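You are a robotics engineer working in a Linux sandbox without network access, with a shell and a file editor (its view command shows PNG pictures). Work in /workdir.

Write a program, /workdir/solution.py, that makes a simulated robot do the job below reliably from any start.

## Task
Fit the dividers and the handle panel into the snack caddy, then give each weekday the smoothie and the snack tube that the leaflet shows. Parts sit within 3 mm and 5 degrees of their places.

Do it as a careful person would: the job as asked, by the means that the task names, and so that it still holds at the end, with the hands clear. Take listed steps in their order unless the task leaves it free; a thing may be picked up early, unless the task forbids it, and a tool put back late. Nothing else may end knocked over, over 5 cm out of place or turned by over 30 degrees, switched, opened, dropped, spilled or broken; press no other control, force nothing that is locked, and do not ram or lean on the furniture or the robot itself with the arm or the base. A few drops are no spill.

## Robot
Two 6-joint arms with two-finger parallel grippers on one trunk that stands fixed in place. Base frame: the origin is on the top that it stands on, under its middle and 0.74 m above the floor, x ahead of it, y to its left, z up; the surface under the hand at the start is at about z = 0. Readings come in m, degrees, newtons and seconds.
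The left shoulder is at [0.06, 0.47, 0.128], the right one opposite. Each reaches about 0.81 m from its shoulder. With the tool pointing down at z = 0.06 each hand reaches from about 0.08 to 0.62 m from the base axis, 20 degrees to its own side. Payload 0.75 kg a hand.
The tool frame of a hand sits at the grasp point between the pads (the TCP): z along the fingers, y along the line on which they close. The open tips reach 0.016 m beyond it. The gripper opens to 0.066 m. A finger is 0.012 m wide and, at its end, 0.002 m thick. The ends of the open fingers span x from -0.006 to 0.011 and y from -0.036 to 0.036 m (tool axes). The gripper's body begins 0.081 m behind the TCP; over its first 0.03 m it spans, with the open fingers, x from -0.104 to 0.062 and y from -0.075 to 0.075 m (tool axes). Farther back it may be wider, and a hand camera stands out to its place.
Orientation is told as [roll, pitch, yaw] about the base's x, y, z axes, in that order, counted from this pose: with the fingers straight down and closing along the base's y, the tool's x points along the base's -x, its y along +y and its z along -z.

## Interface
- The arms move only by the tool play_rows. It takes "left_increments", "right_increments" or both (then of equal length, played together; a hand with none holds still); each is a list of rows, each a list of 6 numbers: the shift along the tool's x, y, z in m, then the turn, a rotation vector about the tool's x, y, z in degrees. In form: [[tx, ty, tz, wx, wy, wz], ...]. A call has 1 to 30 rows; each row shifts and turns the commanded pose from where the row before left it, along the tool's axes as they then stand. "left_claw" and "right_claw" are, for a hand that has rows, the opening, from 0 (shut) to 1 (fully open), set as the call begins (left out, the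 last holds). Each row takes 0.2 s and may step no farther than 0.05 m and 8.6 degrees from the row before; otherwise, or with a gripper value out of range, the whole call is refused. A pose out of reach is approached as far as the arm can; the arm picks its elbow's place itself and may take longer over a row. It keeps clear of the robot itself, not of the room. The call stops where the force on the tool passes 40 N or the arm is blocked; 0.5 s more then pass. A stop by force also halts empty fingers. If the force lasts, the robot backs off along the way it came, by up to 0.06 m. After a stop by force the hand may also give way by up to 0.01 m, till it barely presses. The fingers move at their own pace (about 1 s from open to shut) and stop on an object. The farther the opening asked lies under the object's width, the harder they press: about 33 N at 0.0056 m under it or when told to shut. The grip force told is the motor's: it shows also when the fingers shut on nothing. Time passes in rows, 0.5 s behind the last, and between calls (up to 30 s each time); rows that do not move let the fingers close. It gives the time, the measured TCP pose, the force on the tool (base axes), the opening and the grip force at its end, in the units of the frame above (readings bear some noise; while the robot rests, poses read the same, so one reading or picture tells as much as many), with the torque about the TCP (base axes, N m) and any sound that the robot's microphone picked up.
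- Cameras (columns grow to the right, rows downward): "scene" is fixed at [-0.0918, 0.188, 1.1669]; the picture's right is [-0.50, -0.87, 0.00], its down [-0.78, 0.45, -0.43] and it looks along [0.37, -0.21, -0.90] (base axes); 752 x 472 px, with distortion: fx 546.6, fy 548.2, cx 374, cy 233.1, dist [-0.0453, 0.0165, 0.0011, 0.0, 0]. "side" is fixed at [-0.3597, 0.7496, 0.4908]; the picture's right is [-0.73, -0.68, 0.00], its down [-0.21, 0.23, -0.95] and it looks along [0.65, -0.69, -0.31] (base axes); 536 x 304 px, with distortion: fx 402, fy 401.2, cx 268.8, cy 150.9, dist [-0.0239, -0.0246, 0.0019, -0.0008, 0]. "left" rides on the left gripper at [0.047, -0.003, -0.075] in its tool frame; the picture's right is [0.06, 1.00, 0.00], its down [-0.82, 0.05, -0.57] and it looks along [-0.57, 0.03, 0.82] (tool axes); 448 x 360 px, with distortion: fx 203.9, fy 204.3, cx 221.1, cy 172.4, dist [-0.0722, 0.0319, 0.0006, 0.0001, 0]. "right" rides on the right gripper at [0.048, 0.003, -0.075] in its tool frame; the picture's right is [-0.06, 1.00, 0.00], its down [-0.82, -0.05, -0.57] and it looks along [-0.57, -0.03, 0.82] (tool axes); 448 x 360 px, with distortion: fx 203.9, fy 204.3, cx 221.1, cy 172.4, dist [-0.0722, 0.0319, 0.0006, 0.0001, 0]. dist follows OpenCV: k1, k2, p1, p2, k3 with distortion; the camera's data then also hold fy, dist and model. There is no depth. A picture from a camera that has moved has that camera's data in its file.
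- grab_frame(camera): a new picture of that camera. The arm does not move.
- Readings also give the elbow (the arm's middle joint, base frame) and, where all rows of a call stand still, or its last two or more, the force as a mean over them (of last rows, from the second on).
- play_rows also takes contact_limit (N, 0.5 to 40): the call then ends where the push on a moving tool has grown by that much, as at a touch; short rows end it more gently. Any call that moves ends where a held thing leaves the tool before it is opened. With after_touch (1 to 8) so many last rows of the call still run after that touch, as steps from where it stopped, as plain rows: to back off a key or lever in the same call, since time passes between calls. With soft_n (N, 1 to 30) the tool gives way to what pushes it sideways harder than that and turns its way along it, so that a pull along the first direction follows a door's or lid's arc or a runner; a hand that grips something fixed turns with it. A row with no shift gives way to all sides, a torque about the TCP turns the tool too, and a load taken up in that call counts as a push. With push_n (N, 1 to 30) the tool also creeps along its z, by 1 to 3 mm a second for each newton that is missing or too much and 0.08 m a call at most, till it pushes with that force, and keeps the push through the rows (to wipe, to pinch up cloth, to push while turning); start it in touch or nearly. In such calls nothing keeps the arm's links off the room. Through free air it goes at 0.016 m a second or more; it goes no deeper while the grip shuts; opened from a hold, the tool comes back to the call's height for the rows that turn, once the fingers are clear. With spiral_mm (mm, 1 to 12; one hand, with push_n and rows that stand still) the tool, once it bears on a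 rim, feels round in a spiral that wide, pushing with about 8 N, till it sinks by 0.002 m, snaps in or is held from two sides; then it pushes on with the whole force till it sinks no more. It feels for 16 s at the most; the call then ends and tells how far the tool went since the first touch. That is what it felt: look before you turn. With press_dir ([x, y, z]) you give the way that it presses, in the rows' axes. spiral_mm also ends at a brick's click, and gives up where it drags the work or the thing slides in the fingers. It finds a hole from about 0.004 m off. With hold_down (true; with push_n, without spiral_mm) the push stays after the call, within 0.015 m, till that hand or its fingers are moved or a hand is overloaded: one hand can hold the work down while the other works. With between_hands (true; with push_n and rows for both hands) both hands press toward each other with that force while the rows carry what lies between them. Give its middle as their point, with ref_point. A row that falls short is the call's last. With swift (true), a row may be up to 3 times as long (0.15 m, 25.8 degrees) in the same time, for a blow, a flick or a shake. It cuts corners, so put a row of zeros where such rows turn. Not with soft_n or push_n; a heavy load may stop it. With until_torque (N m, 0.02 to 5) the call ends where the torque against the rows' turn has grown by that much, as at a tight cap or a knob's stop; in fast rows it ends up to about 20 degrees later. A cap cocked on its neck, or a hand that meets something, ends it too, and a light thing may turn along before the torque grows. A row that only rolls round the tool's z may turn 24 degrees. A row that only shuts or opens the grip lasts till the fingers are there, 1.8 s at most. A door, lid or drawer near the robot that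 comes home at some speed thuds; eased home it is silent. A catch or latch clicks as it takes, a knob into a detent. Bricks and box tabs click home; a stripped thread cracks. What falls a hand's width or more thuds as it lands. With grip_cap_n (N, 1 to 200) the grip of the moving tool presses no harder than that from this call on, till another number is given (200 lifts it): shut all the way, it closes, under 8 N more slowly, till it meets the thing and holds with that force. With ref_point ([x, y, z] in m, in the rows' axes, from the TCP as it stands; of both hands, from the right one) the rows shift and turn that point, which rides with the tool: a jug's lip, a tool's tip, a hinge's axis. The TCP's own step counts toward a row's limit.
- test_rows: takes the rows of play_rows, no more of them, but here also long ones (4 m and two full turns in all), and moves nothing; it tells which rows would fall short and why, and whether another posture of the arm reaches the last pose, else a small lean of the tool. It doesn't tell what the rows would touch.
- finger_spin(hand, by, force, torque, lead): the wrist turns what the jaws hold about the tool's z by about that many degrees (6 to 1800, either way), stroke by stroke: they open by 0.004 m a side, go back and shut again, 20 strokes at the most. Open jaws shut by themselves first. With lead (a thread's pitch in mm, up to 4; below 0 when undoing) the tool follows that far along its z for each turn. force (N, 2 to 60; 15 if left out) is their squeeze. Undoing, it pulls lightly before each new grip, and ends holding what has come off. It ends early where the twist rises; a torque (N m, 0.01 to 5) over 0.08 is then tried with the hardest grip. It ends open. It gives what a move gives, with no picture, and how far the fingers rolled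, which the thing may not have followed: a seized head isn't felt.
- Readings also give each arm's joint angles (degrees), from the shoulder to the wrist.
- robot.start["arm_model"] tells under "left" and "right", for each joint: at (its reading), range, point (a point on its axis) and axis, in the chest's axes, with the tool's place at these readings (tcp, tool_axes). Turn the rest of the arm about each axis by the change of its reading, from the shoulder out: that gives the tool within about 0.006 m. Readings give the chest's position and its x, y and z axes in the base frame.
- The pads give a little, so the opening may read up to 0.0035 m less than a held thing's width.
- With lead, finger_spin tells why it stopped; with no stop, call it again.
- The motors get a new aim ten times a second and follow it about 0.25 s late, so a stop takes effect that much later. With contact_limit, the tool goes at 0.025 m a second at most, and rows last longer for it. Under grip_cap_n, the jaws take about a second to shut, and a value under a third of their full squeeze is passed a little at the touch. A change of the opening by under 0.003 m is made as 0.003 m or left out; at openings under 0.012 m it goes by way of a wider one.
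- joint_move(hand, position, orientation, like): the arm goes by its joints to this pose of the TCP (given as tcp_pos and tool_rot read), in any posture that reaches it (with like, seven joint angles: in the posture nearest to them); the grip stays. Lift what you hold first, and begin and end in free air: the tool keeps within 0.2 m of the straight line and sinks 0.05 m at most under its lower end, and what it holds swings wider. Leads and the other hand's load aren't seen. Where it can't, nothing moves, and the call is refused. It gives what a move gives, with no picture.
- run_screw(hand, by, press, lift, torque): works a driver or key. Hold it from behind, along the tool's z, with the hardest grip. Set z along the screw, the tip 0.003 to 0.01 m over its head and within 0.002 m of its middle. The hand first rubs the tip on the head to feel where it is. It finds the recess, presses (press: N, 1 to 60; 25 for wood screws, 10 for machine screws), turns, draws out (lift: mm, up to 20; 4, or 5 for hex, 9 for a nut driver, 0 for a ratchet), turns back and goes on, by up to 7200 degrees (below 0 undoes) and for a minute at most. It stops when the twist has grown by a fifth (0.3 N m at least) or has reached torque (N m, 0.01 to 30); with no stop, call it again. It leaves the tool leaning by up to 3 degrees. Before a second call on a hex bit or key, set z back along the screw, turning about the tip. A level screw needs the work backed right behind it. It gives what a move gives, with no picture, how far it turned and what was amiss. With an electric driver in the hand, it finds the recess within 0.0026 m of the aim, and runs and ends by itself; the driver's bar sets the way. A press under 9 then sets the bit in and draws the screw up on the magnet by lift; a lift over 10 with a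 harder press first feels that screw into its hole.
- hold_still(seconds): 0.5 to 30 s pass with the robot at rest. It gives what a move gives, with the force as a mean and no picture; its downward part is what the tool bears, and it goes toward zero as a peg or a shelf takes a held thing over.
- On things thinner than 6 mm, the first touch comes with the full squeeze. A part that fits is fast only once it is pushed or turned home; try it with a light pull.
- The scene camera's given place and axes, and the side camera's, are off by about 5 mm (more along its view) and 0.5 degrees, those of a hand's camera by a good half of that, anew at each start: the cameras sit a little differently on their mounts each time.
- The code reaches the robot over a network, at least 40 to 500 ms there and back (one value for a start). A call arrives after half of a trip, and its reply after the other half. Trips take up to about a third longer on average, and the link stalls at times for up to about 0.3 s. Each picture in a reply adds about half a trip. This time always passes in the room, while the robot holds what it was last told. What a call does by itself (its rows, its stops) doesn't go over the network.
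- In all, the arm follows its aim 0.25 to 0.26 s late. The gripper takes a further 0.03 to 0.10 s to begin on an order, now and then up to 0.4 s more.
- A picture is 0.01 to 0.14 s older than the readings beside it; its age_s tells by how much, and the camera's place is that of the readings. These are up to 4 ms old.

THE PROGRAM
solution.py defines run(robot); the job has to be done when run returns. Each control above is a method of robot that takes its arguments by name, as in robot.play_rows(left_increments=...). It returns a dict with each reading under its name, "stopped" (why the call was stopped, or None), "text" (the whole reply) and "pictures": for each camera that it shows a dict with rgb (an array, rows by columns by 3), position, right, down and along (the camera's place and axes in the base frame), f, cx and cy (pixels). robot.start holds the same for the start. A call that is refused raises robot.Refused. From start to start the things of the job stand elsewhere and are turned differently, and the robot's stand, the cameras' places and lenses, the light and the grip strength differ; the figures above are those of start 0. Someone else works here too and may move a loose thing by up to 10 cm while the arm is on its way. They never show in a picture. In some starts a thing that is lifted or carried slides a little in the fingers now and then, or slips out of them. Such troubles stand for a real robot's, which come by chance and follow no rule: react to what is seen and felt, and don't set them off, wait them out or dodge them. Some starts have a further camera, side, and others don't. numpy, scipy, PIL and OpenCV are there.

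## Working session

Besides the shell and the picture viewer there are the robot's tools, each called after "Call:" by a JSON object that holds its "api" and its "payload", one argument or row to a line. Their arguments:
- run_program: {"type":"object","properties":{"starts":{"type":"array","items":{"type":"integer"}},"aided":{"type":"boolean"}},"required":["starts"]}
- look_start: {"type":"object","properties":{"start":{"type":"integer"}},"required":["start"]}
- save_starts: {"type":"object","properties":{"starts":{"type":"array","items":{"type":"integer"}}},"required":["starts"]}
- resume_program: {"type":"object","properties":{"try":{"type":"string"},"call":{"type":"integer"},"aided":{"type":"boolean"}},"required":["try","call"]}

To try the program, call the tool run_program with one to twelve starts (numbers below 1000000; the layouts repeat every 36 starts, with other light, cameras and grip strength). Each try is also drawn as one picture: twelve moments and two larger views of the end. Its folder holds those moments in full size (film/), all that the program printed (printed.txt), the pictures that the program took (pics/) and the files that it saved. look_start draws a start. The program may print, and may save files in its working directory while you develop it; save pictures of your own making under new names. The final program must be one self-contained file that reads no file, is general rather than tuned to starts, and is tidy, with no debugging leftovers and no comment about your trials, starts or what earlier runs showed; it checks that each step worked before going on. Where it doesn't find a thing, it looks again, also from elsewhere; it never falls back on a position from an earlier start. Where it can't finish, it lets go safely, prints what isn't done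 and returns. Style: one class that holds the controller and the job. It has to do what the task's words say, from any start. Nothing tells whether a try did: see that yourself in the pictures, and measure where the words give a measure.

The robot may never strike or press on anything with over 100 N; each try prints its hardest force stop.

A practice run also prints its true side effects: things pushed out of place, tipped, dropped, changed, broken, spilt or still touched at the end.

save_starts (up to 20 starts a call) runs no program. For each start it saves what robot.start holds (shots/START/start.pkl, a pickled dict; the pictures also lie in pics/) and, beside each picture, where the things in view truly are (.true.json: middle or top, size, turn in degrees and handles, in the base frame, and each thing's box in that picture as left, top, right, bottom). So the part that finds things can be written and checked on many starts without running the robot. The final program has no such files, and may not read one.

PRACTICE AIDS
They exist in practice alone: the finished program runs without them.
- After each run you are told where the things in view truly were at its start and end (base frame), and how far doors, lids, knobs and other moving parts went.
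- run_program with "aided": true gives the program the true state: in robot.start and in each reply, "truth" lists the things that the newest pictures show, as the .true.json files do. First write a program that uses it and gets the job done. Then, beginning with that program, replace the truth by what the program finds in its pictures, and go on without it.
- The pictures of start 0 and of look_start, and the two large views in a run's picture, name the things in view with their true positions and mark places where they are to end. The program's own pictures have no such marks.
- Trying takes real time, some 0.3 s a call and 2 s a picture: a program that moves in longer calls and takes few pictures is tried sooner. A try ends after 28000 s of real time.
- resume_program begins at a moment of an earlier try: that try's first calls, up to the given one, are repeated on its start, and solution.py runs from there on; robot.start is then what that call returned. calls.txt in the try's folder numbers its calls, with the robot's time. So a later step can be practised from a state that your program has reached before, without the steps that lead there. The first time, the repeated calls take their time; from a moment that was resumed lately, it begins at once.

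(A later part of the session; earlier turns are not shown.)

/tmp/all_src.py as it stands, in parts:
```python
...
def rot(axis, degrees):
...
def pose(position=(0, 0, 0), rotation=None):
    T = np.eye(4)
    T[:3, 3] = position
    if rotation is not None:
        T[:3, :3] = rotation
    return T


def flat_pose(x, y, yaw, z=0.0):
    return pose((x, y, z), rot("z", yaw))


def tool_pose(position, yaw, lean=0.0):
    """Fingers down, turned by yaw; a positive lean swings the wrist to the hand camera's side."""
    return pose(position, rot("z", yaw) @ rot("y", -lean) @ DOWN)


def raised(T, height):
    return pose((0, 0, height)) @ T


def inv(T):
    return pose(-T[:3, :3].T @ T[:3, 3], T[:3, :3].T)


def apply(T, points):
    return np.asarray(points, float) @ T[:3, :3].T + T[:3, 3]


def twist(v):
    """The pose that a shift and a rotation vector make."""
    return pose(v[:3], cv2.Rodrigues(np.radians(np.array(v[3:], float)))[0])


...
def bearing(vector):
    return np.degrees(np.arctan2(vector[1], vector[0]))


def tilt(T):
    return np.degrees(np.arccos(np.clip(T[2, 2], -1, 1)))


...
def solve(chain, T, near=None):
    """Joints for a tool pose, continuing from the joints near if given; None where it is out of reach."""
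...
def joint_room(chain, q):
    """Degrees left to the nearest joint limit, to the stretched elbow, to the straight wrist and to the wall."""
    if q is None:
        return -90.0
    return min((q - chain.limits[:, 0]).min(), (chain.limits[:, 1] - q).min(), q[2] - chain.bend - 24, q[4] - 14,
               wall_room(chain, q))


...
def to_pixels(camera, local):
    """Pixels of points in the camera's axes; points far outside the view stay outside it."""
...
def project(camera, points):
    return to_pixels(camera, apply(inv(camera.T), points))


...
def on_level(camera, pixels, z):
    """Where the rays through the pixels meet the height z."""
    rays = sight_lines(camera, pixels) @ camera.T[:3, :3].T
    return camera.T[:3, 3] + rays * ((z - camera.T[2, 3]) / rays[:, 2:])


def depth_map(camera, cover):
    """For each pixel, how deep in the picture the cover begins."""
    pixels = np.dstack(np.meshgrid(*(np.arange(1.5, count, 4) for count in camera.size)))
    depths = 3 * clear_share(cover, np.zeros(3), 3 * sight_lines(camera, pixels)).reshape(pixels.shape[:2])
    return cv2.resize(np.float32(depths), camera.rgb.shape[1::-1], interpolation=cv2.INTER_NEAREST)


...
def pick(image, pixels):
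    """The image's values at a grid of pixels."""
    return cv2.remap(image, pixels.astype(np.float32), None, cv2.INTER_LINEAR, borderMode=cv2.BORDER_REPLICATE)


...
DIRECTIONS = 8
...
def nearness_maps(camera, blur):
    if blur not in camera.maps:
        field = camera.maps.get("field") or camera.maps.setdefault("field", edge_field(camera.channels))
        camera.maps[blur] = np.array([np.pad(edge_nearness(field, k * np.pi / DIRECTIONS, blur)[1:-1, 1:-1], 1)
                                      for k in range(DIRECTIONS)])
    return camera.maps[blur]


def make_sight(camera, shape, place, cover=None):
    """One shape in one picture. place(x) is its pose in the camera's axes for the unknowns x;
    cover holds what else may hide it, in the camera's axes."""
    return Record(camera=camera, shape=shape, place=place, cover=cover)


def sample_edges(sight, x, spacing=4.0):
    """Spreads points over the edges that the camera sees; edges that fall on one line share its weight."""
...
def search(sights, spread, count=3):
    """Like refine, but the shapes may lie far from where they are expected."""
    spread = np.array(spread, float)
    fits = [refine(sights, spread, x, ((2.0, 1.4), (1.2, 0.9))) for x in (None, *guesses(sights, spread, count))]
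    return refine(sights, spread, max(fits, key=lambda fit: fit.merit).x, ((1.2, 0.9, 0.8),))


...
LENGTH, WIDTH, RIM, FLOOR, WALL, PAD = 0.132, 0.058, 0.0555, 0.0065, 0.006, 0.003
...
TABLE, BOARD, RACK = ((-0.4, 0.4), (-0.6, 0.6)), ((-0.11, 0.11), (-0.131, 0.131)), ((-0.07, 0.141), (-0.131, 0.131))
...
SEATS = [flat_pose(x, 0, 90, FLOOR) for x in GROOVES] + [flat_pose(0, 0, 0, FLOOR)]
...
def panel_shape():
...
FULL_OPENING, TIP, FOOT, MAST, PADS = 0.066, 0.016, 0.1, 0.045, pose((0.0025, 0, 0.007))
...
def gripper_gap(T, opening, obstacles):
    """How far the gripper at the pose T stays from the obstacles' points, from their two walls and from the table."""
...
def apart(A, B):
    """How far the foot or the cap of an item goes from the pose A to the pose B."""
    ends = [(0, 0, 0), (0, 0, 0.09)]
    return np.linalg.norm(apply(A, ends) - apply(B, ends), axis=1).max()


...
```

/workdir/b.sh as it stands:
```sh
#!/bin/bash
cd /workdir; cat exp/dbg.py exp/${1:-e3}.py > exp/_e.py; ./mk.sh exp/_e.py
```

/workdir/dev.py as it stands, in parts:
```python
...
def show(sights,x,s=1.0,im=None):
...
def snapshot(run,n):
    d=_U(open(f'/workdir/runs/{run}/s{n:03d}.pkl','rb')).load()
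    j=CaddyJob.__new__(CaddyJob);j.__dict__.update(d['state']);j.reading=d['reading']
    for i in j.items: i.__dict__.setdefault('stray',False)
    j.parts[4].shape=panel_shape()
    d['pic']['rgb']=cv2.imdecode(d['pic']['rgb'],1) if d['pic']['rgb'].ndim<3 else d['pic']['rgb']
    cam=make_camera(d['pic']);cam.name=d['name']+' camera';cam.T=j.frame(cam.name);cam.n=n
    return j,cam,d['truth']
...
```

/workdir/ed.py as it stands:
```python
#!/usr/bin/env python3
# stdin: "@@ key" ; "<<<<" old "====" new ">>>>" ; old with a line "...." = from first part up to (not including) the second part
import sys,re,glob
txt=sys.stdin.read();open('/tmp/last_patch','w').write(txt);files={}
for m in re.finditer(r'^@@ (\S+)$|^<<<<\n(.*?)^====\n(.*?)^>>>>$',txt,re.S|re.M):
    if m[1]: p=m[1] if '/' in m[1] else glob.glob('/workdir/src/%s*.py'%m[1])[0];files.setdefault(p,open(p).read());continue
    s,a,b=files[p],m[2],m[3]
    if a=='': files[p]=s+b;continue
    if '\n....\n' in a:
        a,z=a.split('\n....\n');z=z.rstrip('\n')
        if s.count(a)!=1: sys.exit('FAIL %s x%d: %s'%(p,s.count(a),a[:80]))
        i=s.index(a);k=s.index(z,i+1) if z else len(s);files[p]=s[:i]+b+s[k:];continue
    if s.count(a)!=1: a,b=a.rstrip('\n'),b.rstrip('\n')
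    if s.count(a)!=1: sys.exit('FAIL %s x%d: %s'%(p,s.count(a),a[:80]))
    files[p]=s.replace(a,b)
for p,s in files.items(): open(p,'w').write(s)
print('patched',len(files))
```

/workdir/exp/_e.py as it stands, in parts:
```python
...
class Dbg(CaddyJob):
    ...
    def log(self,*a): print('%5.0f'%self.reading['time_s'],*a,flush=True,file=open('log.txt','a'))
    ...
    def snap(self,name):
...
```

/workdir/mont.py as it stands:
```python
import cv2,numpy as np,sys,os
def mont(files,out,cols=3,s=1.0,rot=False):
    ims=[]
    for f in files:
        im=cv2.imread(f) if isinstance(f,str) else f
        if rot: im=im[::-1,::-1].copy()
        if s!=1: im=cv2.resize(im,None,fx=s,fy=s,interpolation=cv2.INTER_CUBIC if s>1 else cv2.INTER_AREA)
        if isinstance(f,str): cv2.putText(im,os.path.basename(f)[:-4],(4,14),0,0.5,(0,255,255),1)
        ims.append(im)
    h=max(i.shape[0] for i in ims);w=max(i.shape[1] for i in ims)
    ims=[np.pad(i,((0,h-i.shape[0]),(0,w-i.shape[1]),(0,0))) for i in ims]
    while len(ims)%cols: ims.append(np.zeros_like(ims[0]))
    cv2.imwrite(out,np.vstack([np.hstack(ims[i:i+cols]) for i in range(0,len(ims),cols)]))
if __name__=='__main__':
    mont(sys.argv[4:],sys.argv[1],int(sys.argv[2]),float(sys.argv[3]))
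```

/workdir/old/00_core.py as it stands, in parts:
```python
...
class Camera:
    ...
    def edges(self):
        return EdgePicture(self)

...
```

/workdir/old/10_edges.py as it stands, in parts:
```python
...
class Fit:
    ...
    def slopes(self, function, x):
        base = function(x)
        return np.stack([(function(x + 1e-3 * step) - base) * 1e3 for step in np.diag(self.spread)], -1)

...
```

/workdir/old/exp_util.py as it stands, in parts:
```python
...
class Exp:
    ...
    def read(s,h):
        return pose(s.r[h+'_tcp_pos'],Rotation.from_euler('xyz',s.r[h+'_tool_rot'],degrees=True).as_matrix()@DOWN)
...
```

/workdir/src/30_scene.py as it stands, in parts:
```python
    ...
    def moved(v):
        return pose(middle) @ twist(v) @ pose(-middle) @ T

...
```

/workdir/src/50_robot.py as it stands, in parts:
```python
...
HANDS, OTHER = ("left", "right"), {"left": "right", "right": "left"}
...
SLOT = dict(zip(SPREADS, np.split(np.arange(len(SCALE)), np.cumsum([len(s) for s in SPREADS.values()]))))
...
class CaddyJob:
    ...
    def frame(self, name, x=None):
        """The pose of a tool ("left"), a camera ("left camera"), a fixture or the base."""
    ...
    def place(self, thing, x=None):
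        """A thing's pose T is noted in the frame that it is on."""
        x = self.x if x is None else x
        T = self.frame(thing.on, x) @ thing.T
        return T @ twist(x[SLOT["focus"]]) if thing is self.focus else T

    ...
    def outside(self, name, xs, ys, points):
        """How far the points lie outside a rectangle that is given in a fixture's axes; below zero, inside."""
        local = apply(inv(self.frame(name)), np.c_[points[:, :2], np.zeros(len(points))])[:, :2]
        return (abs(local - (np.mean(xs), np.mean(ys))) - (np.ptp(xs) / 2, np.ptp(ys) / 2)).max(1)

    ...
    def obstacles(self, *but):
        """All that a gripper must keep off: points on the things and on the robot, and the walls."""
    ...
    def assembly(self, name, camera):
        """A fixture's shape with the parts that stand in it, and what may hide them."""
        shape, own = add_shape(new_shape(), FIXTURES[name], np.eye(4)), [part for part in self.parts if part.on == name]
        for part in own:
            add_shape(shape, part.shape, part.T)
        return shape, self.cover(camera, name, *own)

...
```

View /workdir/v/a.png

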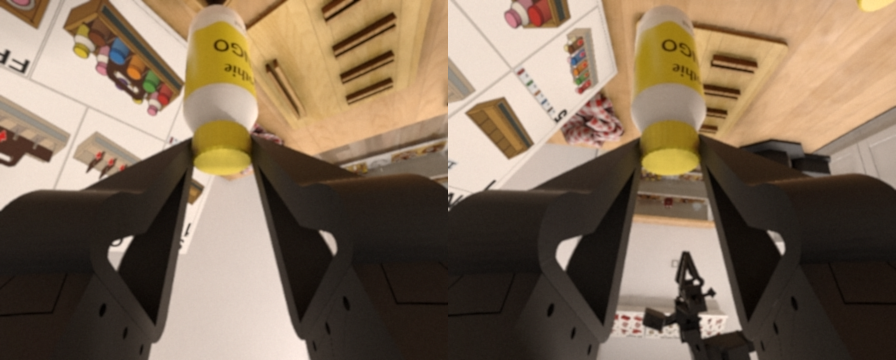

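```bash
cd /workdir && cat > t52.py <<'E'
import glob,re,numpy as np
v=[]
for f in glob.glob('runs/02[13]_*/log.txt'):
    for l in open(f):
        m=re.search(r'obs (\d+) (\w+) +e(\d+) +(FAILED)? ?([\d.]+)/(\d+)',l)
        if m and int(m[3])>=118 and m[2]!='scene': v.append((int(m[6])/max(float(m[5]),.01),float(m[5]),bool(m[4]),f[5:16],m[1],m[3]))
w=np.array([a[0] for a in v]);print(len(v),np.percentile(w,[0,1,2,5,10,50]).round())
for a in sorted(v):
    if a[0]<75 and '44' not in a[3] or (a[2] and a[0]>=75): print(round(a[0]),*a[1:])
E
python3 t52.py | head -50; cat src/00_geometry.py | sed -n 1,222p
```

```text
1496 [  0.   3. 107. 150. 213. 373.]
0 0.0 True 023_start53 109 324
0 0.0 True 023_start53 124 324
0 0.0 True 023_start53 138 324
0 0.0 True 023_start53 139 324
0 0.0 True 023_start53 150 324
0 0.0 True 023_start53 157 324
0 0.0 True 023_start53 89 324
18 0.82 False 023_start53 95 324
18 0.6 True 023_start53 102 324
25 0.93 False 023_start53 140 324
386 0.51 True 021_start54 176 324
402 0.51 True 021_start54 173 324
448 0.56 True 021_start54 174 324
"""Assembles the snack caddy and fills it as its leaflet shows.

Things are found by laying edge models over the pictures. The same fits tell where each hand truly is,
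so every grip and every insertion is aimed by sight and checked afterwards.
"""
from contextlib import suppress
from functools import lru_cache
from itertools import chain as chained, islice, product
from types import SimpleNamespace as Record

import cv2
import numpy as np
from scipy.spatial import ConvexHull, KDTree
from scipy.spatial.transform import Rotation

# ---------------------------------------------------------------- poses (4 x 4; metres and degrees)

DOWN = np.diag([-1.0, 1.0, -1.0])
LINK_TO_TOOL = np.array([[0.0, 0, 1], [0, 1, 0], [-1, 0, 0]])


def rot(axis, degrees):
    c, s = np.cos(np.radians(degrees)), np.sin(np.radians(degrees))
    if axis == "x":
        return np.array([[1, 0, 0], [0, c, -s], [0, s, c]])
    if axis == "y":
        return np.array([[c, 0, s], [0, 1, 0], [-s, 0, c]])
    return np.array([[c, -s, 0], [s, c, 0], [0, 0, 1]])


def pose(position=(0, 0, 0), rotation=None):
    T = np.eye(4)
    T[:3, 3] = position
    if rotation is not None:
        T[:3, :3] = rotation
    return T


def flat_pose(x, y, yaw, z=0.0):
    return pose((x, y, z), rot("z", yaw))


def tool_pose(position, yaw, lean=0.0):
    """Fingers down, turned by yaw; a positive lean swings the wrist to the hand camera's side."""
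    return pose(position, rot("z", yaw) @ rot("y", -lean) @ DOWN)


def raised(T, height):
    return pose((0, 0, height)) @ T


def inv(T):
    return pose(-T[:3, :3].T @ T[:3, 3], T[:3, :3].T)


def apply(T, points):
    return np.asarray(points, float) @ T[:3, :3].T + T[:3, 3]


def twist(v):
    """The pose that a shift and a rotation vector make."""
    return pose(v[:3], cv2.Rodrigues(np.radians(np.array(v[3:], float)))[0])


def untwist(T):
    return np.r_[T[:3, 3], Rotation.from_matrix(T[:3, :3]).as_rotvec(degrees=True)]


def between(A, B, step, turn):
    """Poses on the straight way from A to B, the last of them B."""
    v = untwist(inv(A) @ B)
    count = int(np.ceil(max(np.linalg.norm(v[:3]) / step, np.linalg.norm(v[3:]) / turn, 1e-9)))
    return [A @ twist(v * (k + 1) / count) for k in range(count)]


def wrap(degrees, period=360.0):
    return (degrees + period / 2) % period - period / 2


def bearing(vector):
    return np.degrees(np.arctan2(vector[1], vector[0]))


def tilt(T):
    return np.degrees(np.arccos(np.clip(T[2, 2], -1, 1)))


def shifted(a, b):
    """About how far a fixture's ends go from the place a to the place b, each given as x, y and yaw."""
    return np.linalg.norm((b - a) * (1, 1, 0.0015), axis=-1)


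def jacobian(function, x, steps):
    """Changes of the function for one step of each unknown."""
    base = function(x)
    return np.stack([(function(x + 1e-3 * step) - base) * 1e3 for step in np.diag(steps)], -1)


# ---------------------------------------------------------------- arm kinematics
# Joints: waist, shoulder, elbow, forearm roll, wrist pitch, tool roll.

# The robot holds each hand off the arm's foot. Balls (x, y, z, radius) stand for the hand, and posts for the foot.

HAND_BALLS = np.array([(x, side * y, z, radius) for side in (-1, 1) for x, y, z, radius in (
    (0.002, 0.001, 0.001, 0.025), (0.021, 0.021, -0.044, 0.021), (-0.021, 0.02, -0.041, 0.021),
    (0, 0.064, -0.098, 0.035), (-0.089, 0, -0.13, 0.042), (0.077, 0, -0.093, 0.007))])
FOOT_POSTS = np.array([(x, side * y, top, radius) for side in (-1, 1) for x, y, top, radius in (
    (0.042, 0.027, 0.054, 0.058), (-0.016, 0.067, 0.068, 0.034), (0, 0, 0.163, 0.009))])


def make_chain(model, chest):
    points = np.array(model["point"]) + chest
    mirror = np.sign(model["axis"][0][2])
    signs = np.array([mirror, 1, 1, mirror, 1, mirror])
    q = np.delete(model["at"], 2) * signs
    elbow = rot("z", -q[0]) @ (points[3] - points[1])
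    return Record(shoulder=points[1], signs=signs, limits=np.delete(np.array(model["range"]), 2, axis=0), wall=-1.0,
                  upper=np.linalg.norm(elbow), fore=np.linalg.norm(points[5] - points[3]),
                  hand=np.linalg.norm(model["tcp"] + chest - points[5]),
                  bend=np.degrees(np.arctan2(elbow[0], elbow[2])) - q[1])


def links(chain, q):
    """Elbow, wrist and tool pose."""
    waist = rot("z", q[0])
    elbow = chain.shoulder + waist @ rot("y", q[1] + chain.bend)[:, 2] * chain.upper
    forearm = waist @ rot("y", q[1] + q[2] - 90)
    wrist = elbow + forearm[:, 0] * chain.fore
    R = forearm @ rot("x", q[3]) @ rot("y", q[4]) @ rot("x", q[5]) @ LINK_TO_TOOL
    return elbow, wrist, pose(wrist + R[:, 2] * chain.hand, R)


def forward(chain, q):
    return links(chain, q)[2]


def solve(chain, T, near=None):
    """Joints for a tool pose, continuing from the joints near if given; None where it is out of reach."""
    d = T[:3, 3] - T[:3, 2] * chain.hand - chain.shoulder
    span, upper, fore = np.linalg.norm(d), chain.upper, chain.fore
    if not 0.08 < span < upper + fore:
        return None
    at_shoulder = np.arccos((upper ** 2 + span ** 2 - fore ** 2) / (2 * upper * span))
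    at_elbow = np.arccos((upper ** 2 + fore ** 2 - span ** 2) / (2 * upper * fore))
    shoulder = np.degrees(np.arctan2(np.hypot(d[0], d[1]), d[2]) - at_shoulder) - chain.bend
    elbow = 180 - np.degrees(at_elbow) + chain.bend
    M = (rot("z", bearing(d)) @ rot("y", shoulder + elbow - 90)).T @ T[:3, :3] @ LINK_TO_TOOL.T
    pitch = np.degrees(np.arccos(np.clip(M[0, 0], -1, 1)))
    q = np.array([bearing(d), shoulder, elbow, bearing((-M[2, 0], M[1, 0])), pitch, bearing((M[0, 2], M[0, 1]))])
    return q if near is None else near + wrap(q - near)


def wall_room(chain, q):
    """Degrees that the shoulder can swing till the elbow's housing meets the wall on the right."""
    sideways = (rot("z", q[0]) @ rot("y", q[1]))[1]
    return np.degrees((chain.shoulder[1] + 0.31 * sideways[2] - abs(sideways[:2]) @ (0.03, 0.045) - chain.wall) / 0.31)


def off_the_wall(chain, q):
    while q is not None and wall_room(chain, q) < 3.1 and q[1] < 0:
        q = q + (0, 0.5, -0.5, 0, 0, 0)
    return q


def joint_room(chain, q):
    """Degrees left to the nearest joint limit, to the stretched elbow, to the straight wrist and to the wall."""
    if q is None:
        return -90.0
    return min((q - chain.limits[:, 0]).min(), (chain.limits[:, 1] - q).min(), q[2] - chain.bend - 24, q[4] - 14,
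               wall_room(chain, q))


def foot_gap(chain, T, opening):
    """How far a hand at the pose T is from being held off its own foot."""
    spread = np.outer(np.sign(HAND_BALLS[:, 1]) * (HAND_BALLS[:, 2] > -0.05), (0, opening / 2, 0))
    balls = apply(T, HAND_BALLS[:, :3] + spread) - chain.shoulder * (1, 1, 0)
    ways = np.maximum(balls[:, None] - FOOT_POSTS[:, :3], (-1, -1, 0))
    return (np.linalg.norm(ways, axis=2) - FOOT_POSTS[:, 3] - HAND_BALLS[:, 3:]).min()


def give(chain, q):
    """For each joint, how far it sags under the arm's weight and how far its friction lets it trail."""
    elbow, wrist, T = links(chain, q)
    outward = rot("z", q[0])[:, 0]
    upper, fore, hand = np.diff([chain.shoulder, elbow, wrist, T[:3, 3]], axis=0) @ outward
    sag = np.array([0, 2.85 * upper + 2 * fore + 1.1 * hand, 2 * fore + 1.1 * hand, 0, 1.8 * hand, 0])
    return sag, np.array([0.3, 0.17 + 0.45 * abs(sag[1]), 0.42, 0.15, 0.12, 0.3])


def reach(chain, T, room=3.0):
    """Joints for a tool pose that lies comfortably within reach, else None."""
    q = solve(chain, T)
    return q if joint_room(chain, q) >= room and foot_gap(chain, T, 0.03) > 0 else None


def straight_way(chain, q, T, step, turn=4.0):
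    """Joints along the straight way from the joints q to the tool pose T, as far as it is within reach."""
    way = [q]
    for goal in between(forward(chain, q), T, step, turn):
        q = solve(chain, goal, q)
        if q is None or (q < chain.limits[:, 0]).any() or (q > chain.limits[:, 1]).any():
            break
        way.append(q)
    return way


def way_aloft(chain, q, height):
    """Straight up as far as the arm reaches, then on to the height by swinging the shoulder back."""
    way, T = [q], forward(chain, q)
    while T[2, 3] < height - 1e-4 and len(way) < 40:
        higher = off_the_wall(chain, solve(chain, raised(T, min(0.02, height - T[2, 3])), way[-1]))
        way.append(higher if joint_room(chain, higher) > 3 else off_the_wall(chain, way[-1] - (0, 2.0, 0, 0, 0, 0)))
        T = forward(chain, way[-1])
    return way


def swung_way(chain, stops, height):
    """From one set of joint angles to the next, with the tool never under the height."""
    way = []
    for a, b in zip(stops, stops[1:]):
        way += list(np.linspace(a, b, int(np.linalg.norm((b - a) * (1, 1, 1, 0.6, 0.6, 0.6)) / 5) + 2))[1:]
    return [way_aloft(chain, off_the_wall(chain, q), height)[-1] for q in way]
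```

```bash
cd /workdir && ./ed.py <<'E'
@@ 50
<<<<
    def check(self, name, *cameras):
        """Takes a closer look at a fixture, which may have been nudged or moved."""
====
    def shows(self, name, camera):
        """Whether enough of a fixture's noted place is in a picture."""
        shape, cover = self.assembly(name, camera)
        sight = make_sight(camera, shape, lambda _: inv(camera.T) @ self.frame(name), cover)
        sample_edges(sight, None)
        return sight.weights.sum() > 50

    def check(self, name, *cameras):
        """Takes a closer look at a fixture, which may have been nudged or moved."""
        cameras = [camera for camera in cameras if self.shows(name, camera)] or [self.snap("scene")]
>>>>
E
./b.sh; cat dev.py; cat src/30_scene.py | sed -n 1,185p
```

```text
patched 1
2125 solution.py
import os;os.environ["OMP_NUM_THREADS"]="1";os.environ["OPENBLAS_NUM_THREADS"]="1"
import glob
_S=os.environ.get('SRC','src');_F='/tmp/all_%s.py'%_S.replace('/','_');_T=''.join(open(f).read() for f in sorted(glob.glob('/workdir/%s/[0-8]*.py'%_S)))
open(_F,'w').write(_T);exec(compile(_T,_F,'exec'))
import pickle,json,time,sys
from mont import mont
cv2.setNumThreads(1)
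np.set_printoptions(precision=3,suppress=True,linewidth=200)
def canvas(cam,s=1.0,gamma=0.8):
    im=np.clip((cam.rgb[...,::-1]/255.)**gamma*255,0,255).astype(np.uint8)
    return cv2.resize(im,None,fx=s,fy=s,interpolation=cv2.INTER_CUBIC)
def show(sights,x,s=1.0,im=None):
    cam=sights[0].camera
    if im is None: im=canvas(cam,s)
    for si in sights:
        if si.camera is not cam: continue
        sample_edges(si,x);o,st=colour_steps(cam,si.pixels,si.normals,si.polarity,3)
        for p,m in zip(si.pixels,(st*np.exp(-0.5*(o/0.9)**2)).max(1)):
            cv2.circle(im,tuple((((p+0.5)*s-0.5)*8).astype(int)),6 if s<2 else 8,(0,255,0) if m>0.4 else (0,0,255),-1,cv2.LINE_AA,3)
    return im
def readpose(r,h): return pose(r[h+'_tcp_pos'],Rotation.from_euler('xyz',r[h+'_tool_rot'],degrees=True).as_matrix()@DOWN)
def start(s): return pickle.load(open(f'/workdir/shots/{s}/start.pkl','rb'))
def truth(s): return json.load(open(f'/workdir/shots/{s}/pics/000_scene.true.json'))['things']
class _U(pickle.Unpickler):
    def find_class(s,m,n): return globals()[n] if m in('__main__','<run_path>') else super().find_class(m,n)
def snapshot(run,n):
    d=_U(open(f'/workdir/runs/{run}/s{n:03d}.pkl','rb')).load()
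    j=CaddyJob.__new__(CaddyJob);j.__dict__.update(d['state']);j.reading=d['reading']
    for i in j.items: i.__dict__.setdefault('stray',False)
    j.parts[4].shape=panel_shape()
    d['pic']['rgb']=cv2.imdecode(d['pic']['rgb'],1) if d['pic']['rgb'].ndim<3 else d['pic']['rgb']
    cam=make_camera(d['pic']);cam.name=d['name']+' camera';cam.T=j.frame(cam.name);cam.n=n
    return j,cam,d['truth']
def stream(f):
    F=open(f,'rb')
    while 1:
        try: yield pickle.load(F)
        except EOFError: return


# ---------------------------------------------------------------- colours
# Shades are given in a camera's three channels, counted from the leaflet's white.

KINDS = {"strawberry smoothie": ((-0.2, 0.38, -0.16), (-0.6, 0.45, -0.02)),
         "mango smoothie": ((-0.3, 0.09, 1.05), (-0.8, 0.18, 1.35)),
         "blueberry smoothie": ((-0.45, 0.31, -0.56), (-0.95, 0.45, -0.45)),
         "raisin tube": ((-0.8, 1.15, 0.12), (-0.5, 0.68, 0.1), (-1.35, 1.0, 0.35)),
         "pistachio tube": ((-0.55, -0.52, 0.62), (-0.9, -0.46, 0.78)),
         "apricot tube": ((-0.5, 0.47, 1.0), (-0.95, 0.56, 0.92)),
         "cashew tube": ((-0.45, -0.6, -0.42), (-1.0, -0.4, -0.27)),
         "almond tube": ((-0.78, 0.39, 0.48), (-0.55, 0.28, 0.33), (-1.2, 0.56, 0.44))}
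WOOD = ((-0.37, 0.185, 0.34), (-0.55, 0.225, 0.5), (-0.42, 0.16, 0.55), (-0.62, 0.27, 0.66))
WHITE = ((-0.15, 0.0, 0.01), (-0.45, 0.07, 0.16))
DARK = ((-1.6, 0.05, 0.05), (-1.4, -0.02, -0.25), (-1.15, 0.29, 0.21), (-1.5, 0.33, 0.26), (-1.85, 0.31, 0.19))


def colour_shares(colours):
    """How much each colour is like each of the kinds, like wood and like white."""
    def likeness(brightness, *tint):
        strength = np.hypot(*tint)
        spreads = np.array([0.28, 0.05 + 0.18 * strength, 0.03 + 0.05 * strength])
        distance = (((colours - np.float32([brightness, *tint])) @ np.float32(rot("x", bearing(tint)) / spreads)) ** 2).sum(-1)
        return (1 + distance / 8) ** -5 / np.float32(spreads.prod())

    shares = np.stack([sum(likeness(*shade) for shade in shades) for shades in (*KINDS.values(), WOOD, WHITE, DARK)], -1)
    return shares[..., :-1] / (shares.sum(-1, keepdims=True) + 1e-3)


def table_colour(camera, cover):
    grid, channels, shown = top_view(camera, 0.0, cover)
    return np.median(channels[shown & (abs(grid[..., :2] - (0.35, 0)) < (0.3, 0.55)).all(-1)], axis=0)


def leaflet_places(camera, cover, far_edge):
    """Roughly where the leaflet stands, from the near edges of the largest white patches on the table."""
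    grid, channels, shown = top_view(camera, SHEET_POSE[2, 3], cover)
    relative = channels - table_colour(camera, cover)
    paper = shown & (relative[..., 0] > -0.15) & (relative[..., 1:].sum(2) < -0.25) & (abs(grid[..., 1]) < 0.5)
    paper &= (grid[..., 0] > 0) & (grid[..., 0] < far_edge - 0.03)
    _, labels, stats, _ = cv2.connectedComponentsWithStats(cv2.erode(paper.astype(np.uint8), np.ones((3, 3))))
    places = []
    for label in 1 + np.argsort(-stats[1:, cv2.CC_STAT_AREA])[:2]:
        patch, edges = grid[labels == label], []
        for yaw in np.arange(-135, -44, 1.5):
            local = patch @ rot("z", yaw)
            for level in np.percentile(local[:, 1], (0.2, 1.5), method="lower"):
                along = local[abs(local[:, 1] - level - 0.004) < 0.006, 0]
                edges.append((len(along), *(rot("z", yaw) @ (along.mean(), level - 0.004, 0))[:2], yaw))
        places.append(max(edges)[1:])
    return places


# ---------------------------------------------------------------- finding items by their colours
# A stance is x, y and z of an item's middle, then the heading and the tilt of its axis from foot to cap.

def item_pose(size, stance):
    R = rot("z", stance[3] if stance[4] else 0) @ rot("y", stance[4])
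    return pose(stance[:3] - R[:, 2] * size.height / 2, R)


def resting_height(size, angle):
    return np.where(angle, size.radius, size.height / 2)


def stance_axes(stances):
    heading, angle = np.radians(stances[:, 3:].T)
    return np.c_[np.sin(angle) * np.cos(heading), np.sin(angle) * np.sin(heading), np.cos(angle)]


def stance_of(size, T):
    """The stance for a pose, made upright or lying if it nearly is."""
    angle = next((angle for angle in (0, 90) if abs(tilt(T) - angle) < 9), tilt(T))
    return np.r_[apply(T, (0, 0, size.height / 2)), bearing(T[:, 2]), angle]


def level_pose(size, T):
    return item_pose(size, stance_of(size, T))


def apart(A, B):
    """How far the foot or the cap of an item goes from the pose A to the pose B."""
    ends = [(0, 0, 0), (0, 0, 0.09)]
    return np.linalg.norm(apply(A, ends) - apply(B, ends), axis=1).max()


def surface_patches(size):
    """Patches of an item, with x toward the eye: place, area seen from the side and from the cap, and role
    (0 coloured, 1 white, 2 the space beside it)."""
    patches = []
    for z0, r0, z1, r1, white in size.bands:
        count, slope = int(np.ceil((z1 - z0) / 0.012)), (r0 - r1) / (z1 - z0)
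        for share in (np.arange(count) + 0.5) / count:
            z, r, area = z0 + share * (z1 - z0), r0 + share * (r1 - r0), (z1 - z0) / count * r0 * 0.55
            patches += [(r * np.cos(a), r * np.sin(a), z, np.cos(a) * area, slope * area, white) for a in np.arange(-2, 3) * 0.55]
            patches += [(0, side * (r + 0.007), z, area, area / 2, 2) for side in (-1, 1)]
    for z, r, facing, white in ((0, size.radius, -1, True), (size.height, size.bands[-1][3], 1, False)):
        patches += [(*point, 0, facing * 0.4 * r * r, white) for point in ring(0.7 * r, z, 8)]
    return np.array(patches, float)


def kind_paint(camera, shares, item, cover, twins):
    """Where a picture has an item's colour, but for that of its twins (points on them). The seeds are spread over these
    patches; the evidence holds what each pixel tells for each role, and how deep the cover lies there."""
    own, wood, white = shares[..., list(KINDS).index(item.name)].copy(), shares[..., -2], shares[..., -1]
    for points in twins:
        cv2.fillConvexPoly(own, cv2.convexHull(np.int32(project(camera, points).clip(-2000, 2000))), 0.0)
    seeds, smooth = [], cv2.GaussianBlur(own, (0, 0), 2.0)
    while len(seeds) < 300 and smooth.max() > 0.35:
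        seeds.append(np.unravel_index(smooth.argmax(), smooth.shape)[::-1])
        radius = camera.K[0, 0] * 0.015 / np.linalg.norm(on_level(camera, seeds[-1:], 0.04)[0] - camera.T[:3, 3])
        cv2.circle(smooth, tuple(map(int, seeds[-1])), int(np.clip(radius, 6, 40)), 0.0, -1)
    evidence = [own - 0.7 * wood - 0.2 * white, 0.6 * white - 0.4 * wood - 0.4 * own, -0.6 * own, depth_map(camera, cover)]
    return Record(camera=camera, size=item.size, cover=cover, seeds=seeds, evidence=np.dstack(evidence))


def paint_match(paint, stances, showing):
    """For many stances of an item, how many pixels speak for it, and their share of those that it should fill.
    Showing is the share of an item that is expected to be in sight."""
    camera, patches, axes = paint.camera, surface_patches(paint.size), stance_axes(stances)
    to_eye = camera.T[:3, 3] - stances[:, :3]
    axial = (to_eye * axes).sum(1, keepdims=True)
    toward = to_eye - axial * axes
    radial = np.linalg.norm(toward, axis=1, keepdims=True) + 1e-9
    frames = np.stack([toward / radial, np.cross(axes, toward / radial), axes], 1)
    local = apply(inv(camera.T), stances[:, None, :3] + (patches[:, :3] - (0, 0, paint.size.height / 2)) @ frames)
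    areas = np.maximum(radial * patches[:, 3] + axial * patches[:, 4], 0) * camera.K[0, 0] ** 2 / np.hypot(radial, axial) ** 3
    roles, pixels = patches[:, 5].astype(int), to_pixels(camera, local)
    values = pick(paint.evidence, pixels)
    shown = areas * (local[..., 2] < values[..., 3] + 0.004)
    match = (values[:, np.arange(len(roles)), roles] * in_picture(camera, pixels, 0) * shown).sum(1)
    expected, shown = showing * areas[:, roles < 2].sum(1), shown[:, roles < 2].sum(1)
    match[(stances[:, 2] < 0) | (shown < 0.6 * expected)] = -1e6
    return match, match / np.maximum(shown, expected)


def item_guesses(paint, height, resting, count, noted):
    """The noted stances and those that best explain a colour's patches; a resting item stands or lies, another may be
    anyhow. height(stances) tells how high their middles would be, nan where no item can be."""
    def value(stances):
        stances[:, 2] = np.nan_to_num(height(stances), nan=-1)
        return paint_match(paint, stances, 1.0 if resting else 0.5)

    def rated(stances):
        return [(share, item_pose(paint.size, stance)) for share, stance in zip(value(stances)[1], stances) if share > 0.15]

    rng, found = np.random.default_rng(0), []
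    spread = np.array((1, 1, 0, 1500, 0) if resting else (1, 1, 1.5, 1500, 1000))
    for angle in () if not paint.seeds else (0, 90) if resting else (0, 45, 90, 135, 180):
        levels = (0.05, 0.08, 0.11) if not resting else (0.035, 0.06) if angle else (0.04, 0.06, 0.08, 0.1)
        stances = np.array([(*point, heading, angle) for z in levels for point in on_level(paint.camera, paint.seeds, z)
                            for heading in (range(0, 360, 30) if angle % 180 else (0,))])
        for number, step in ((80, 0.01), (50, 0.005), (40, 0.0025), (40, 0.0012)):
            order = np.argsort(-value(stances)[0])[:number]
            tries = stances[order, None] + rng.normal(size=(len(order), 12, 5)) * step * spread
            tries[:, 0] = stances[order]
            stances = tries[np.arange(len(tries)), value(tries.reshape(-1, 5))[0].reshape(len(tries), -1).argmax(1)]
        found += rated(stances)
    distinct = []
    for guess in sorted(found, key=lambda guess: -guess[0]):
        if all(apart(guess[1], other[1]) > 0.018 for other in distinct):
            distinct.append(guess)
    return distinct[:count] + (rated(np.array(noted)) if noted else [])


def sighting(paint, share, T, resting):
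    """Lays an item's outline on a picture, starting from the pose T at which that share of its colour is seen."""
    camera, size, middle = paint.camera, paint.size, apply(T, (0, 0, paint.size.height / 2))

    def moved(v):
        return pose(middle) @ twist(v) @ pose(-middle) @ T

    shape = round_shape(size, apply(inv(T), camera.T[:3, 3]))
    sights = [make_sight(camera, shape, lambda v: inv(camera.T) @ moved(v), paint.cover)]
    fit = refine(sights, (0.004, 0.004, 0.002, 0.01, 0.01, 4)) if resting else search(sights, (0.005, 0.005, 0.01, 6, 6, 6))
    outline = fit.score * min(1, fit.support / 15)
    return Record(T=level_pose(size, moved(fit.x)), outline=outline, worth=min(share, 0.7) + outline - 0.3 * (not resting),
                  ray=middle + fit.x[:3] - camera.T[:3, 3])


def clash(a, b):
    """Whether two sightings, each of an item along a ray from the eye, cannot both be true."""
    in_line = np.linalg.norm(np.cross(a.ray, b.ray)) < 0.03 * np.linalg.norm(b.ray)
    return a.item is b.item or np.linalg.norm(a.ray - b.ray) < 0.03 or (in_line and a.item.name == b.item.name)
```

```bash
cd /workdir && cat > t53.py <<'E'
exec(open("dev.py").read())
def bar_grips():
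    return [pose((0,0,0.118),rot("x",90*face))@tool_pose((0,0,0),flip,lean)@pose((0,0,0.003-TIP)) for face in (1,) for flip in (0,180) for lean in (0,-15,15,-30,30)]
for run in sorted(glob.glob('runs/02[13]_*'))[:16]:
    run=run[5:]
    # snapshot at the panel's pick
    n=None
    L=open(f'runs/{run}/log.txt').read().split('PICK handle')
    if len(L)<2: continue
    import re
    n=int(re.search(r'obs (\d+)',L[1])[1]);j,cam,tr=snapshot(run,n)
    if run.endswith('39'): print(j.arms['left'].chain.limits.T,[t for t in tr if 'panel' in t['name']])
    C=j.frame('caddy');obs=j.obstacles(j.parts[4]);out=[]
    for hand in HANDS:
        ch=j.arms[hand].chain;row=[]
        for g in bar_grips():
            best=-99
            for turn in (0,180):
                T=C@SEATS[4]@flat_pose(0,0,turn)@g
                r=min(joint_room(ch,solve(ch,raised(T,h))) for h in (0,0.065))
                if gripper_gap(T,0.026,obs)<0.004: r=min(r,-1)
                best=max(best,r)
            row.append(round(best))
        out.append(row)
    print(run,j.x[SLOT['caddy']].round(2),out)
E
python3 t53.py
```

```text
[[-175. -104.    2. -175. -105. -175.]
 [ 175.   70.  178.  175.  126.  175.]] [{'name': 'handle panel', 'centre': [0.373, 0.29, 0.072], 'size': [0.25, 0.006, 0.125], 'yaw': -71.0, 'tilt': 0, 'foot_top_z': [0.009, 0.134]}]
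021_start39 [  0.21  -0.06 219.23] [[39, -1, 12, -1, -1, 39, 12, -1, -1, -1], [-1, -1, -1, -1, -1, -1, -1, -1, -1, -1]]
021_start41 [  0.26  -0.01 137.08] [[26, 34, 17, -1, -1, 29, 19, 36, -1, -1], [31, 3, 40, -1, -1, 31, 40, 3, -1, -1]]
021_start45 [ 0.22 -0.06 50.34] [[39, -1, 30, -1, -1, 39, 30, -1, -1, -1], [-1, 17, -1, -1, -1, -1, -1, 17, -1, -1]]
021_start47 [ 0.23 -0.05 -1.64] [[32, 5, 40, -1, -1, 32, 40, 5, -1, -1], [-1, -1, -1, -1, -1, -1, -1, -1, -1, -1]]
021_start54 [  0.24   0.01 168.55] [[46, 30, 38, -1, -1, 46, 40, 30, -1, -1], [-1, -1, 6, -1, -1, -1, 6, -1, -1, -1]]
021_start60 [ 0.27 -0.04 68.1 ] [[34, 27, 40, -1, -1, 34, 40, 24, -1, -1], [18, 29, 23, -1, -1, 18, 23, 31, -1, -1]]
021_start62 [  0.28  -0.   193.05] [[19, 0, 44, -1, -1, 19, 44, 0, -1, -1], [-1, 35, -1, -1, -1, -1, -1, 32, -1, -1]]
021_start65 [  0.24   0.01 172.3 ] [[47, 22, 40, -3, -1, 47, 42, 22, -1, -3], [-1, -1, -1, -1, -1, -1, -1, -1, -1, -1]]
023_start40 [  0.24  -0.   -23.98] [[38, 46, 30, -1, -1, 40, 34, 46, -1, -1], [0, -1, 28, -1, -1, 0, 28, -1, -1, -1]]
023_start44 [ 0.31 -0.   10.62] [[28, 0, 42, -1, -1, 28, 42, 0, -1, -1], [-1, -1, -1, -1, -1, -1, -1, -1, -1, -1]]
023_start48 [  0.24  -0.05 224.55] [[40, 38, 14, -1, -1, 40, 14, 38, -1, -1], [-1, 20, -1, -1, -1, -1, -1, 20, -1, -1]]
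023_start51 [  0.25  -0.03 -36.73] [[29, 38, 20, -1, -1, 31, 23, 38, -1, -1], [21, -2, 36, -1, -1, 21, 36, -2, -1, -1]]
023_start52 [  0.3   -0.03 154.5 ] [[30, 39, 21, -1, -1, 32, 24, 39, -1, -1], [-1, -1, 18, -1, -1, -1, 18, -1, -1, -1]]
023_start53 [  0.21  -0.   168.46] [[47, 23, 40, -4, -1, 47, 42, 23, -1, -4], [8, -1, 11, -1, -1, 8, 11, -1, -1, -1]]
023_start55 [   0.28   -0.04 -105.01] [[32, 23, 38, -1, -1, 30, 38, 21, -1, -1], [24, 32, 12, -1, -1, 24, 12, 35, -1, -1]]
023_start56 [  0.3   -0.04 170.06] [[38, 32, 30, -1, -1, 38, 32, 32, -1, -1], [-1, -1, -1, -1, -1, -1, -1, -1, -1, -1]]
```

```bash
cd /workdir && cat > src/35_panel.py <<'E'


# ---------------------------------------------------------------- finding the panel where it has fallen
# A fall is the pixel of the panel's middle, the height of its lowest corner, its heading and its two slopes.

PANEL_MIDDLE = pose((0, 0, 0.05))


def fall_poses(camera, falls):
    poses = np.tile(np.eye(4), (len(falls), 1, 1))
    poses[:, :3, :3] = Rotation.from_euler("ZYX", falls[:, 3:] + (0, 0, 90), degrees=True).as_matrix()
    lowest = (poses[:, 2, :3] @ apply(inv(PANEL_MIDDLE), panel_shape().edges[:, :3]).T).min(1)
    poses[:, :3, 3] = on_level(camera, falls[:, :2], (abs(falls[:, 2]) - lowest)[:, None])
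    return poses @ inv(PANEL_MIDDLE)


def fall_match(camera, dark, falls, blur):
    """For many falls, how well the panel's outline lies on edges and its face on dark pixels."""
    poses = np.float32(inv(camera.T) @ fall_poses(camera, falls))

    def pixels(points):
        local = np.float32(points) @ poses[:, :3, :3].transpose(0, 2, 1) + poses[:, None, :3, 3]
        return np.clip(to_pixels(camera, local), 0, camera.size - 1)

    lines = [np.linspace(e[:3], e[3:6], int(np.linalg.norm(e[3:6] - e[:3]) / 0.025) + 2)
             for e in panel_shape().edges if min(e[1], e[4]) > 0 and np.linalg.norm(e[3:6] - e[:3]) > 0.03]
    a, b = pixels(np.vstack([line[:-1] for line in lines])), pixels(np.vstack([line[1:] for line in lines]))
    (u, v), (du, dv) = np.int32((a + b + 1) / 2).T, (b - a).T
    directions = np.int32(np.round(np.arctan2(du, -dv) / np.pi * DIRECTIONS)) % DIRECTIONS
    face = [(x, 0, z) for z, half in ((0.01, 0.115), (0.04, 0.115), (0.078, 0.046), (0.118, 0.034)) for x in np.linspace(-half, half, 5)]
    return blur * nearness_maps(camera, blur)[directions, v, u].mean(0) + 0.5 * pick(dark, pixels(face)).mean(1)


def fall_guesses(camera, dark, count):
    """The poses that best explain a picture's dark patches by the panel, lying or leaning."""
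    rng, seeds = np.random.default_rng(0), np.argwhere(cv2.erode(dark, np.ones((7, 7))) > 0.5)[:, ::-1]
    if not len(seeds):
        return []
    falls = np.c_[rng.choice(seeds, 30000), rng.choice((0, 0, RIM), 30000), rng.normal(size=(30000, 3)) * (1000, 8, 18)]
    for number, blur, step in ((1000, 3.0, 1.0), (400, 3.0, 0.7), (200, 3.0, 0.5), (200, 1.4, 0.4), (100, 1.4, 0.25)):
        falls = falls[np.argsort(-fall_match(camera, dark, falls, blur))[:number]]
        tries = falls[:, None] + rng.normal(size=(len(falls), 20, 6)) * step * (4, 4, 0.005, 5, 5, 8)
        tries[:, 0] = falls
        values = fall_match(camera, dark, tries.reshape(-1, 6), blur).reshape(len(falls), -1)
        falls = tries[np.arange(len(falls)), values.argmax(1)]
    distinct = []
    for T in fall_poses(camera, falls[np.argsort(-values.max(1))]):
        if all(apart(T, other) > 0.02 for other in distinct):
            distinct.append(T)
    return distinct[:count]
E
cat > t54.py <<'E'
# panel search on snapshots: t54.py RUN n ...
exec(open("dev.py").read())
ims=[];args=sys.argv[1:]
for a in args:
    run,n=a.split(':');j,cam,tr=snapshot(run,int(n));part=j.parts[4];part.on=None
    t0=time.time();cover=j.cover(cam,part)
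    rel=cam.channels-j.white[cam.name]
    dark=np.float32(np.clip((-0.75-rel[...,0])/0.2,0,1))*(depth_map(cam,j.cover(cam,'caddy',*j.parts))>2)
    H,W=dark.shape;px=np.dstack(np.meshgrid(np.arange(W),np.arange(H))).reshape(-1,2)
    dark*=(j.outside('table',*TABLE,on_level(cam,px,0.02))<0).reshape(H,W)
    gs=fall_guesses(cam,dark,6);t1=time.time();fits=[]
    for T in gs:
        s=make_sight(cam,part.shape,lambda v,T=T:inv(cam.T)@T@PANEL_MIDDLE@twist(v)@inv(PANEL_MIDDLE),cover)
        f=search([s],(0.005,0.012,0.005,5,2,3));f.s=s;f.T=cam.T@s.place(f.x);fits.append(f)
    fits.sort(key=lambda f:-f.merit)
    t=[t for t in tr if 'panel' in t['name']]
    print(a,'%.1f %.1f'%(t1-t0,time.time()-t1),[(t['centre'],t['yaw'],t['tilt']) for t in t])
    for f in fits[:2]: print('   %.2f/%d'%(f.score,f.support),apply(f.T,(0,0,0.0625)),round(bearing(f.T[:,0])),round(tilt(f.T)))
    im=show([fits[0].s],fits[0].x,1.5);c=(project(cam,apply(fits[0].T,(0,0,.06)))*1.5).astype(int)
    im=cv2.copyMakeBorder(im,200,200,200,200,0);c=np.clip(c,0,cam.size*1.5).astype(int);ims.append(im[c[1]+40:c[1]+360,c[0]+40:c[0]+360])
    if len(args)==1: ims.append(cv2.resize(np.uint8(np.dstack([dark]*3)*255),(510,320)))
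while len(ims)>4 and len(ims)%4: ims.append(ims[0]*0)
cv2.imwrite('v/a.png',np.vstack([np.hstack(ims[i:i+4]) for i in range(0,len(ims),4)]))
E
ls runs/023_start52/s07*.pkl; python3 t54.py 023_start52:70
```

```text
runs/023_start52/s070.pkl
runs/023_start52/s071.pkl
runs/023_start52/s072.pkl
runs/023_start52/s073.pkl
runs/023_start52/s074.pkl
023_start52:70 0.8 0.2 [([0.484, 0.249, 0.012], -90.0, 90)]
   0.84/86 [0.484 0.241 0.013] 90 91
   0.75/85 [0.456 0.229 0.064] 86 95
```

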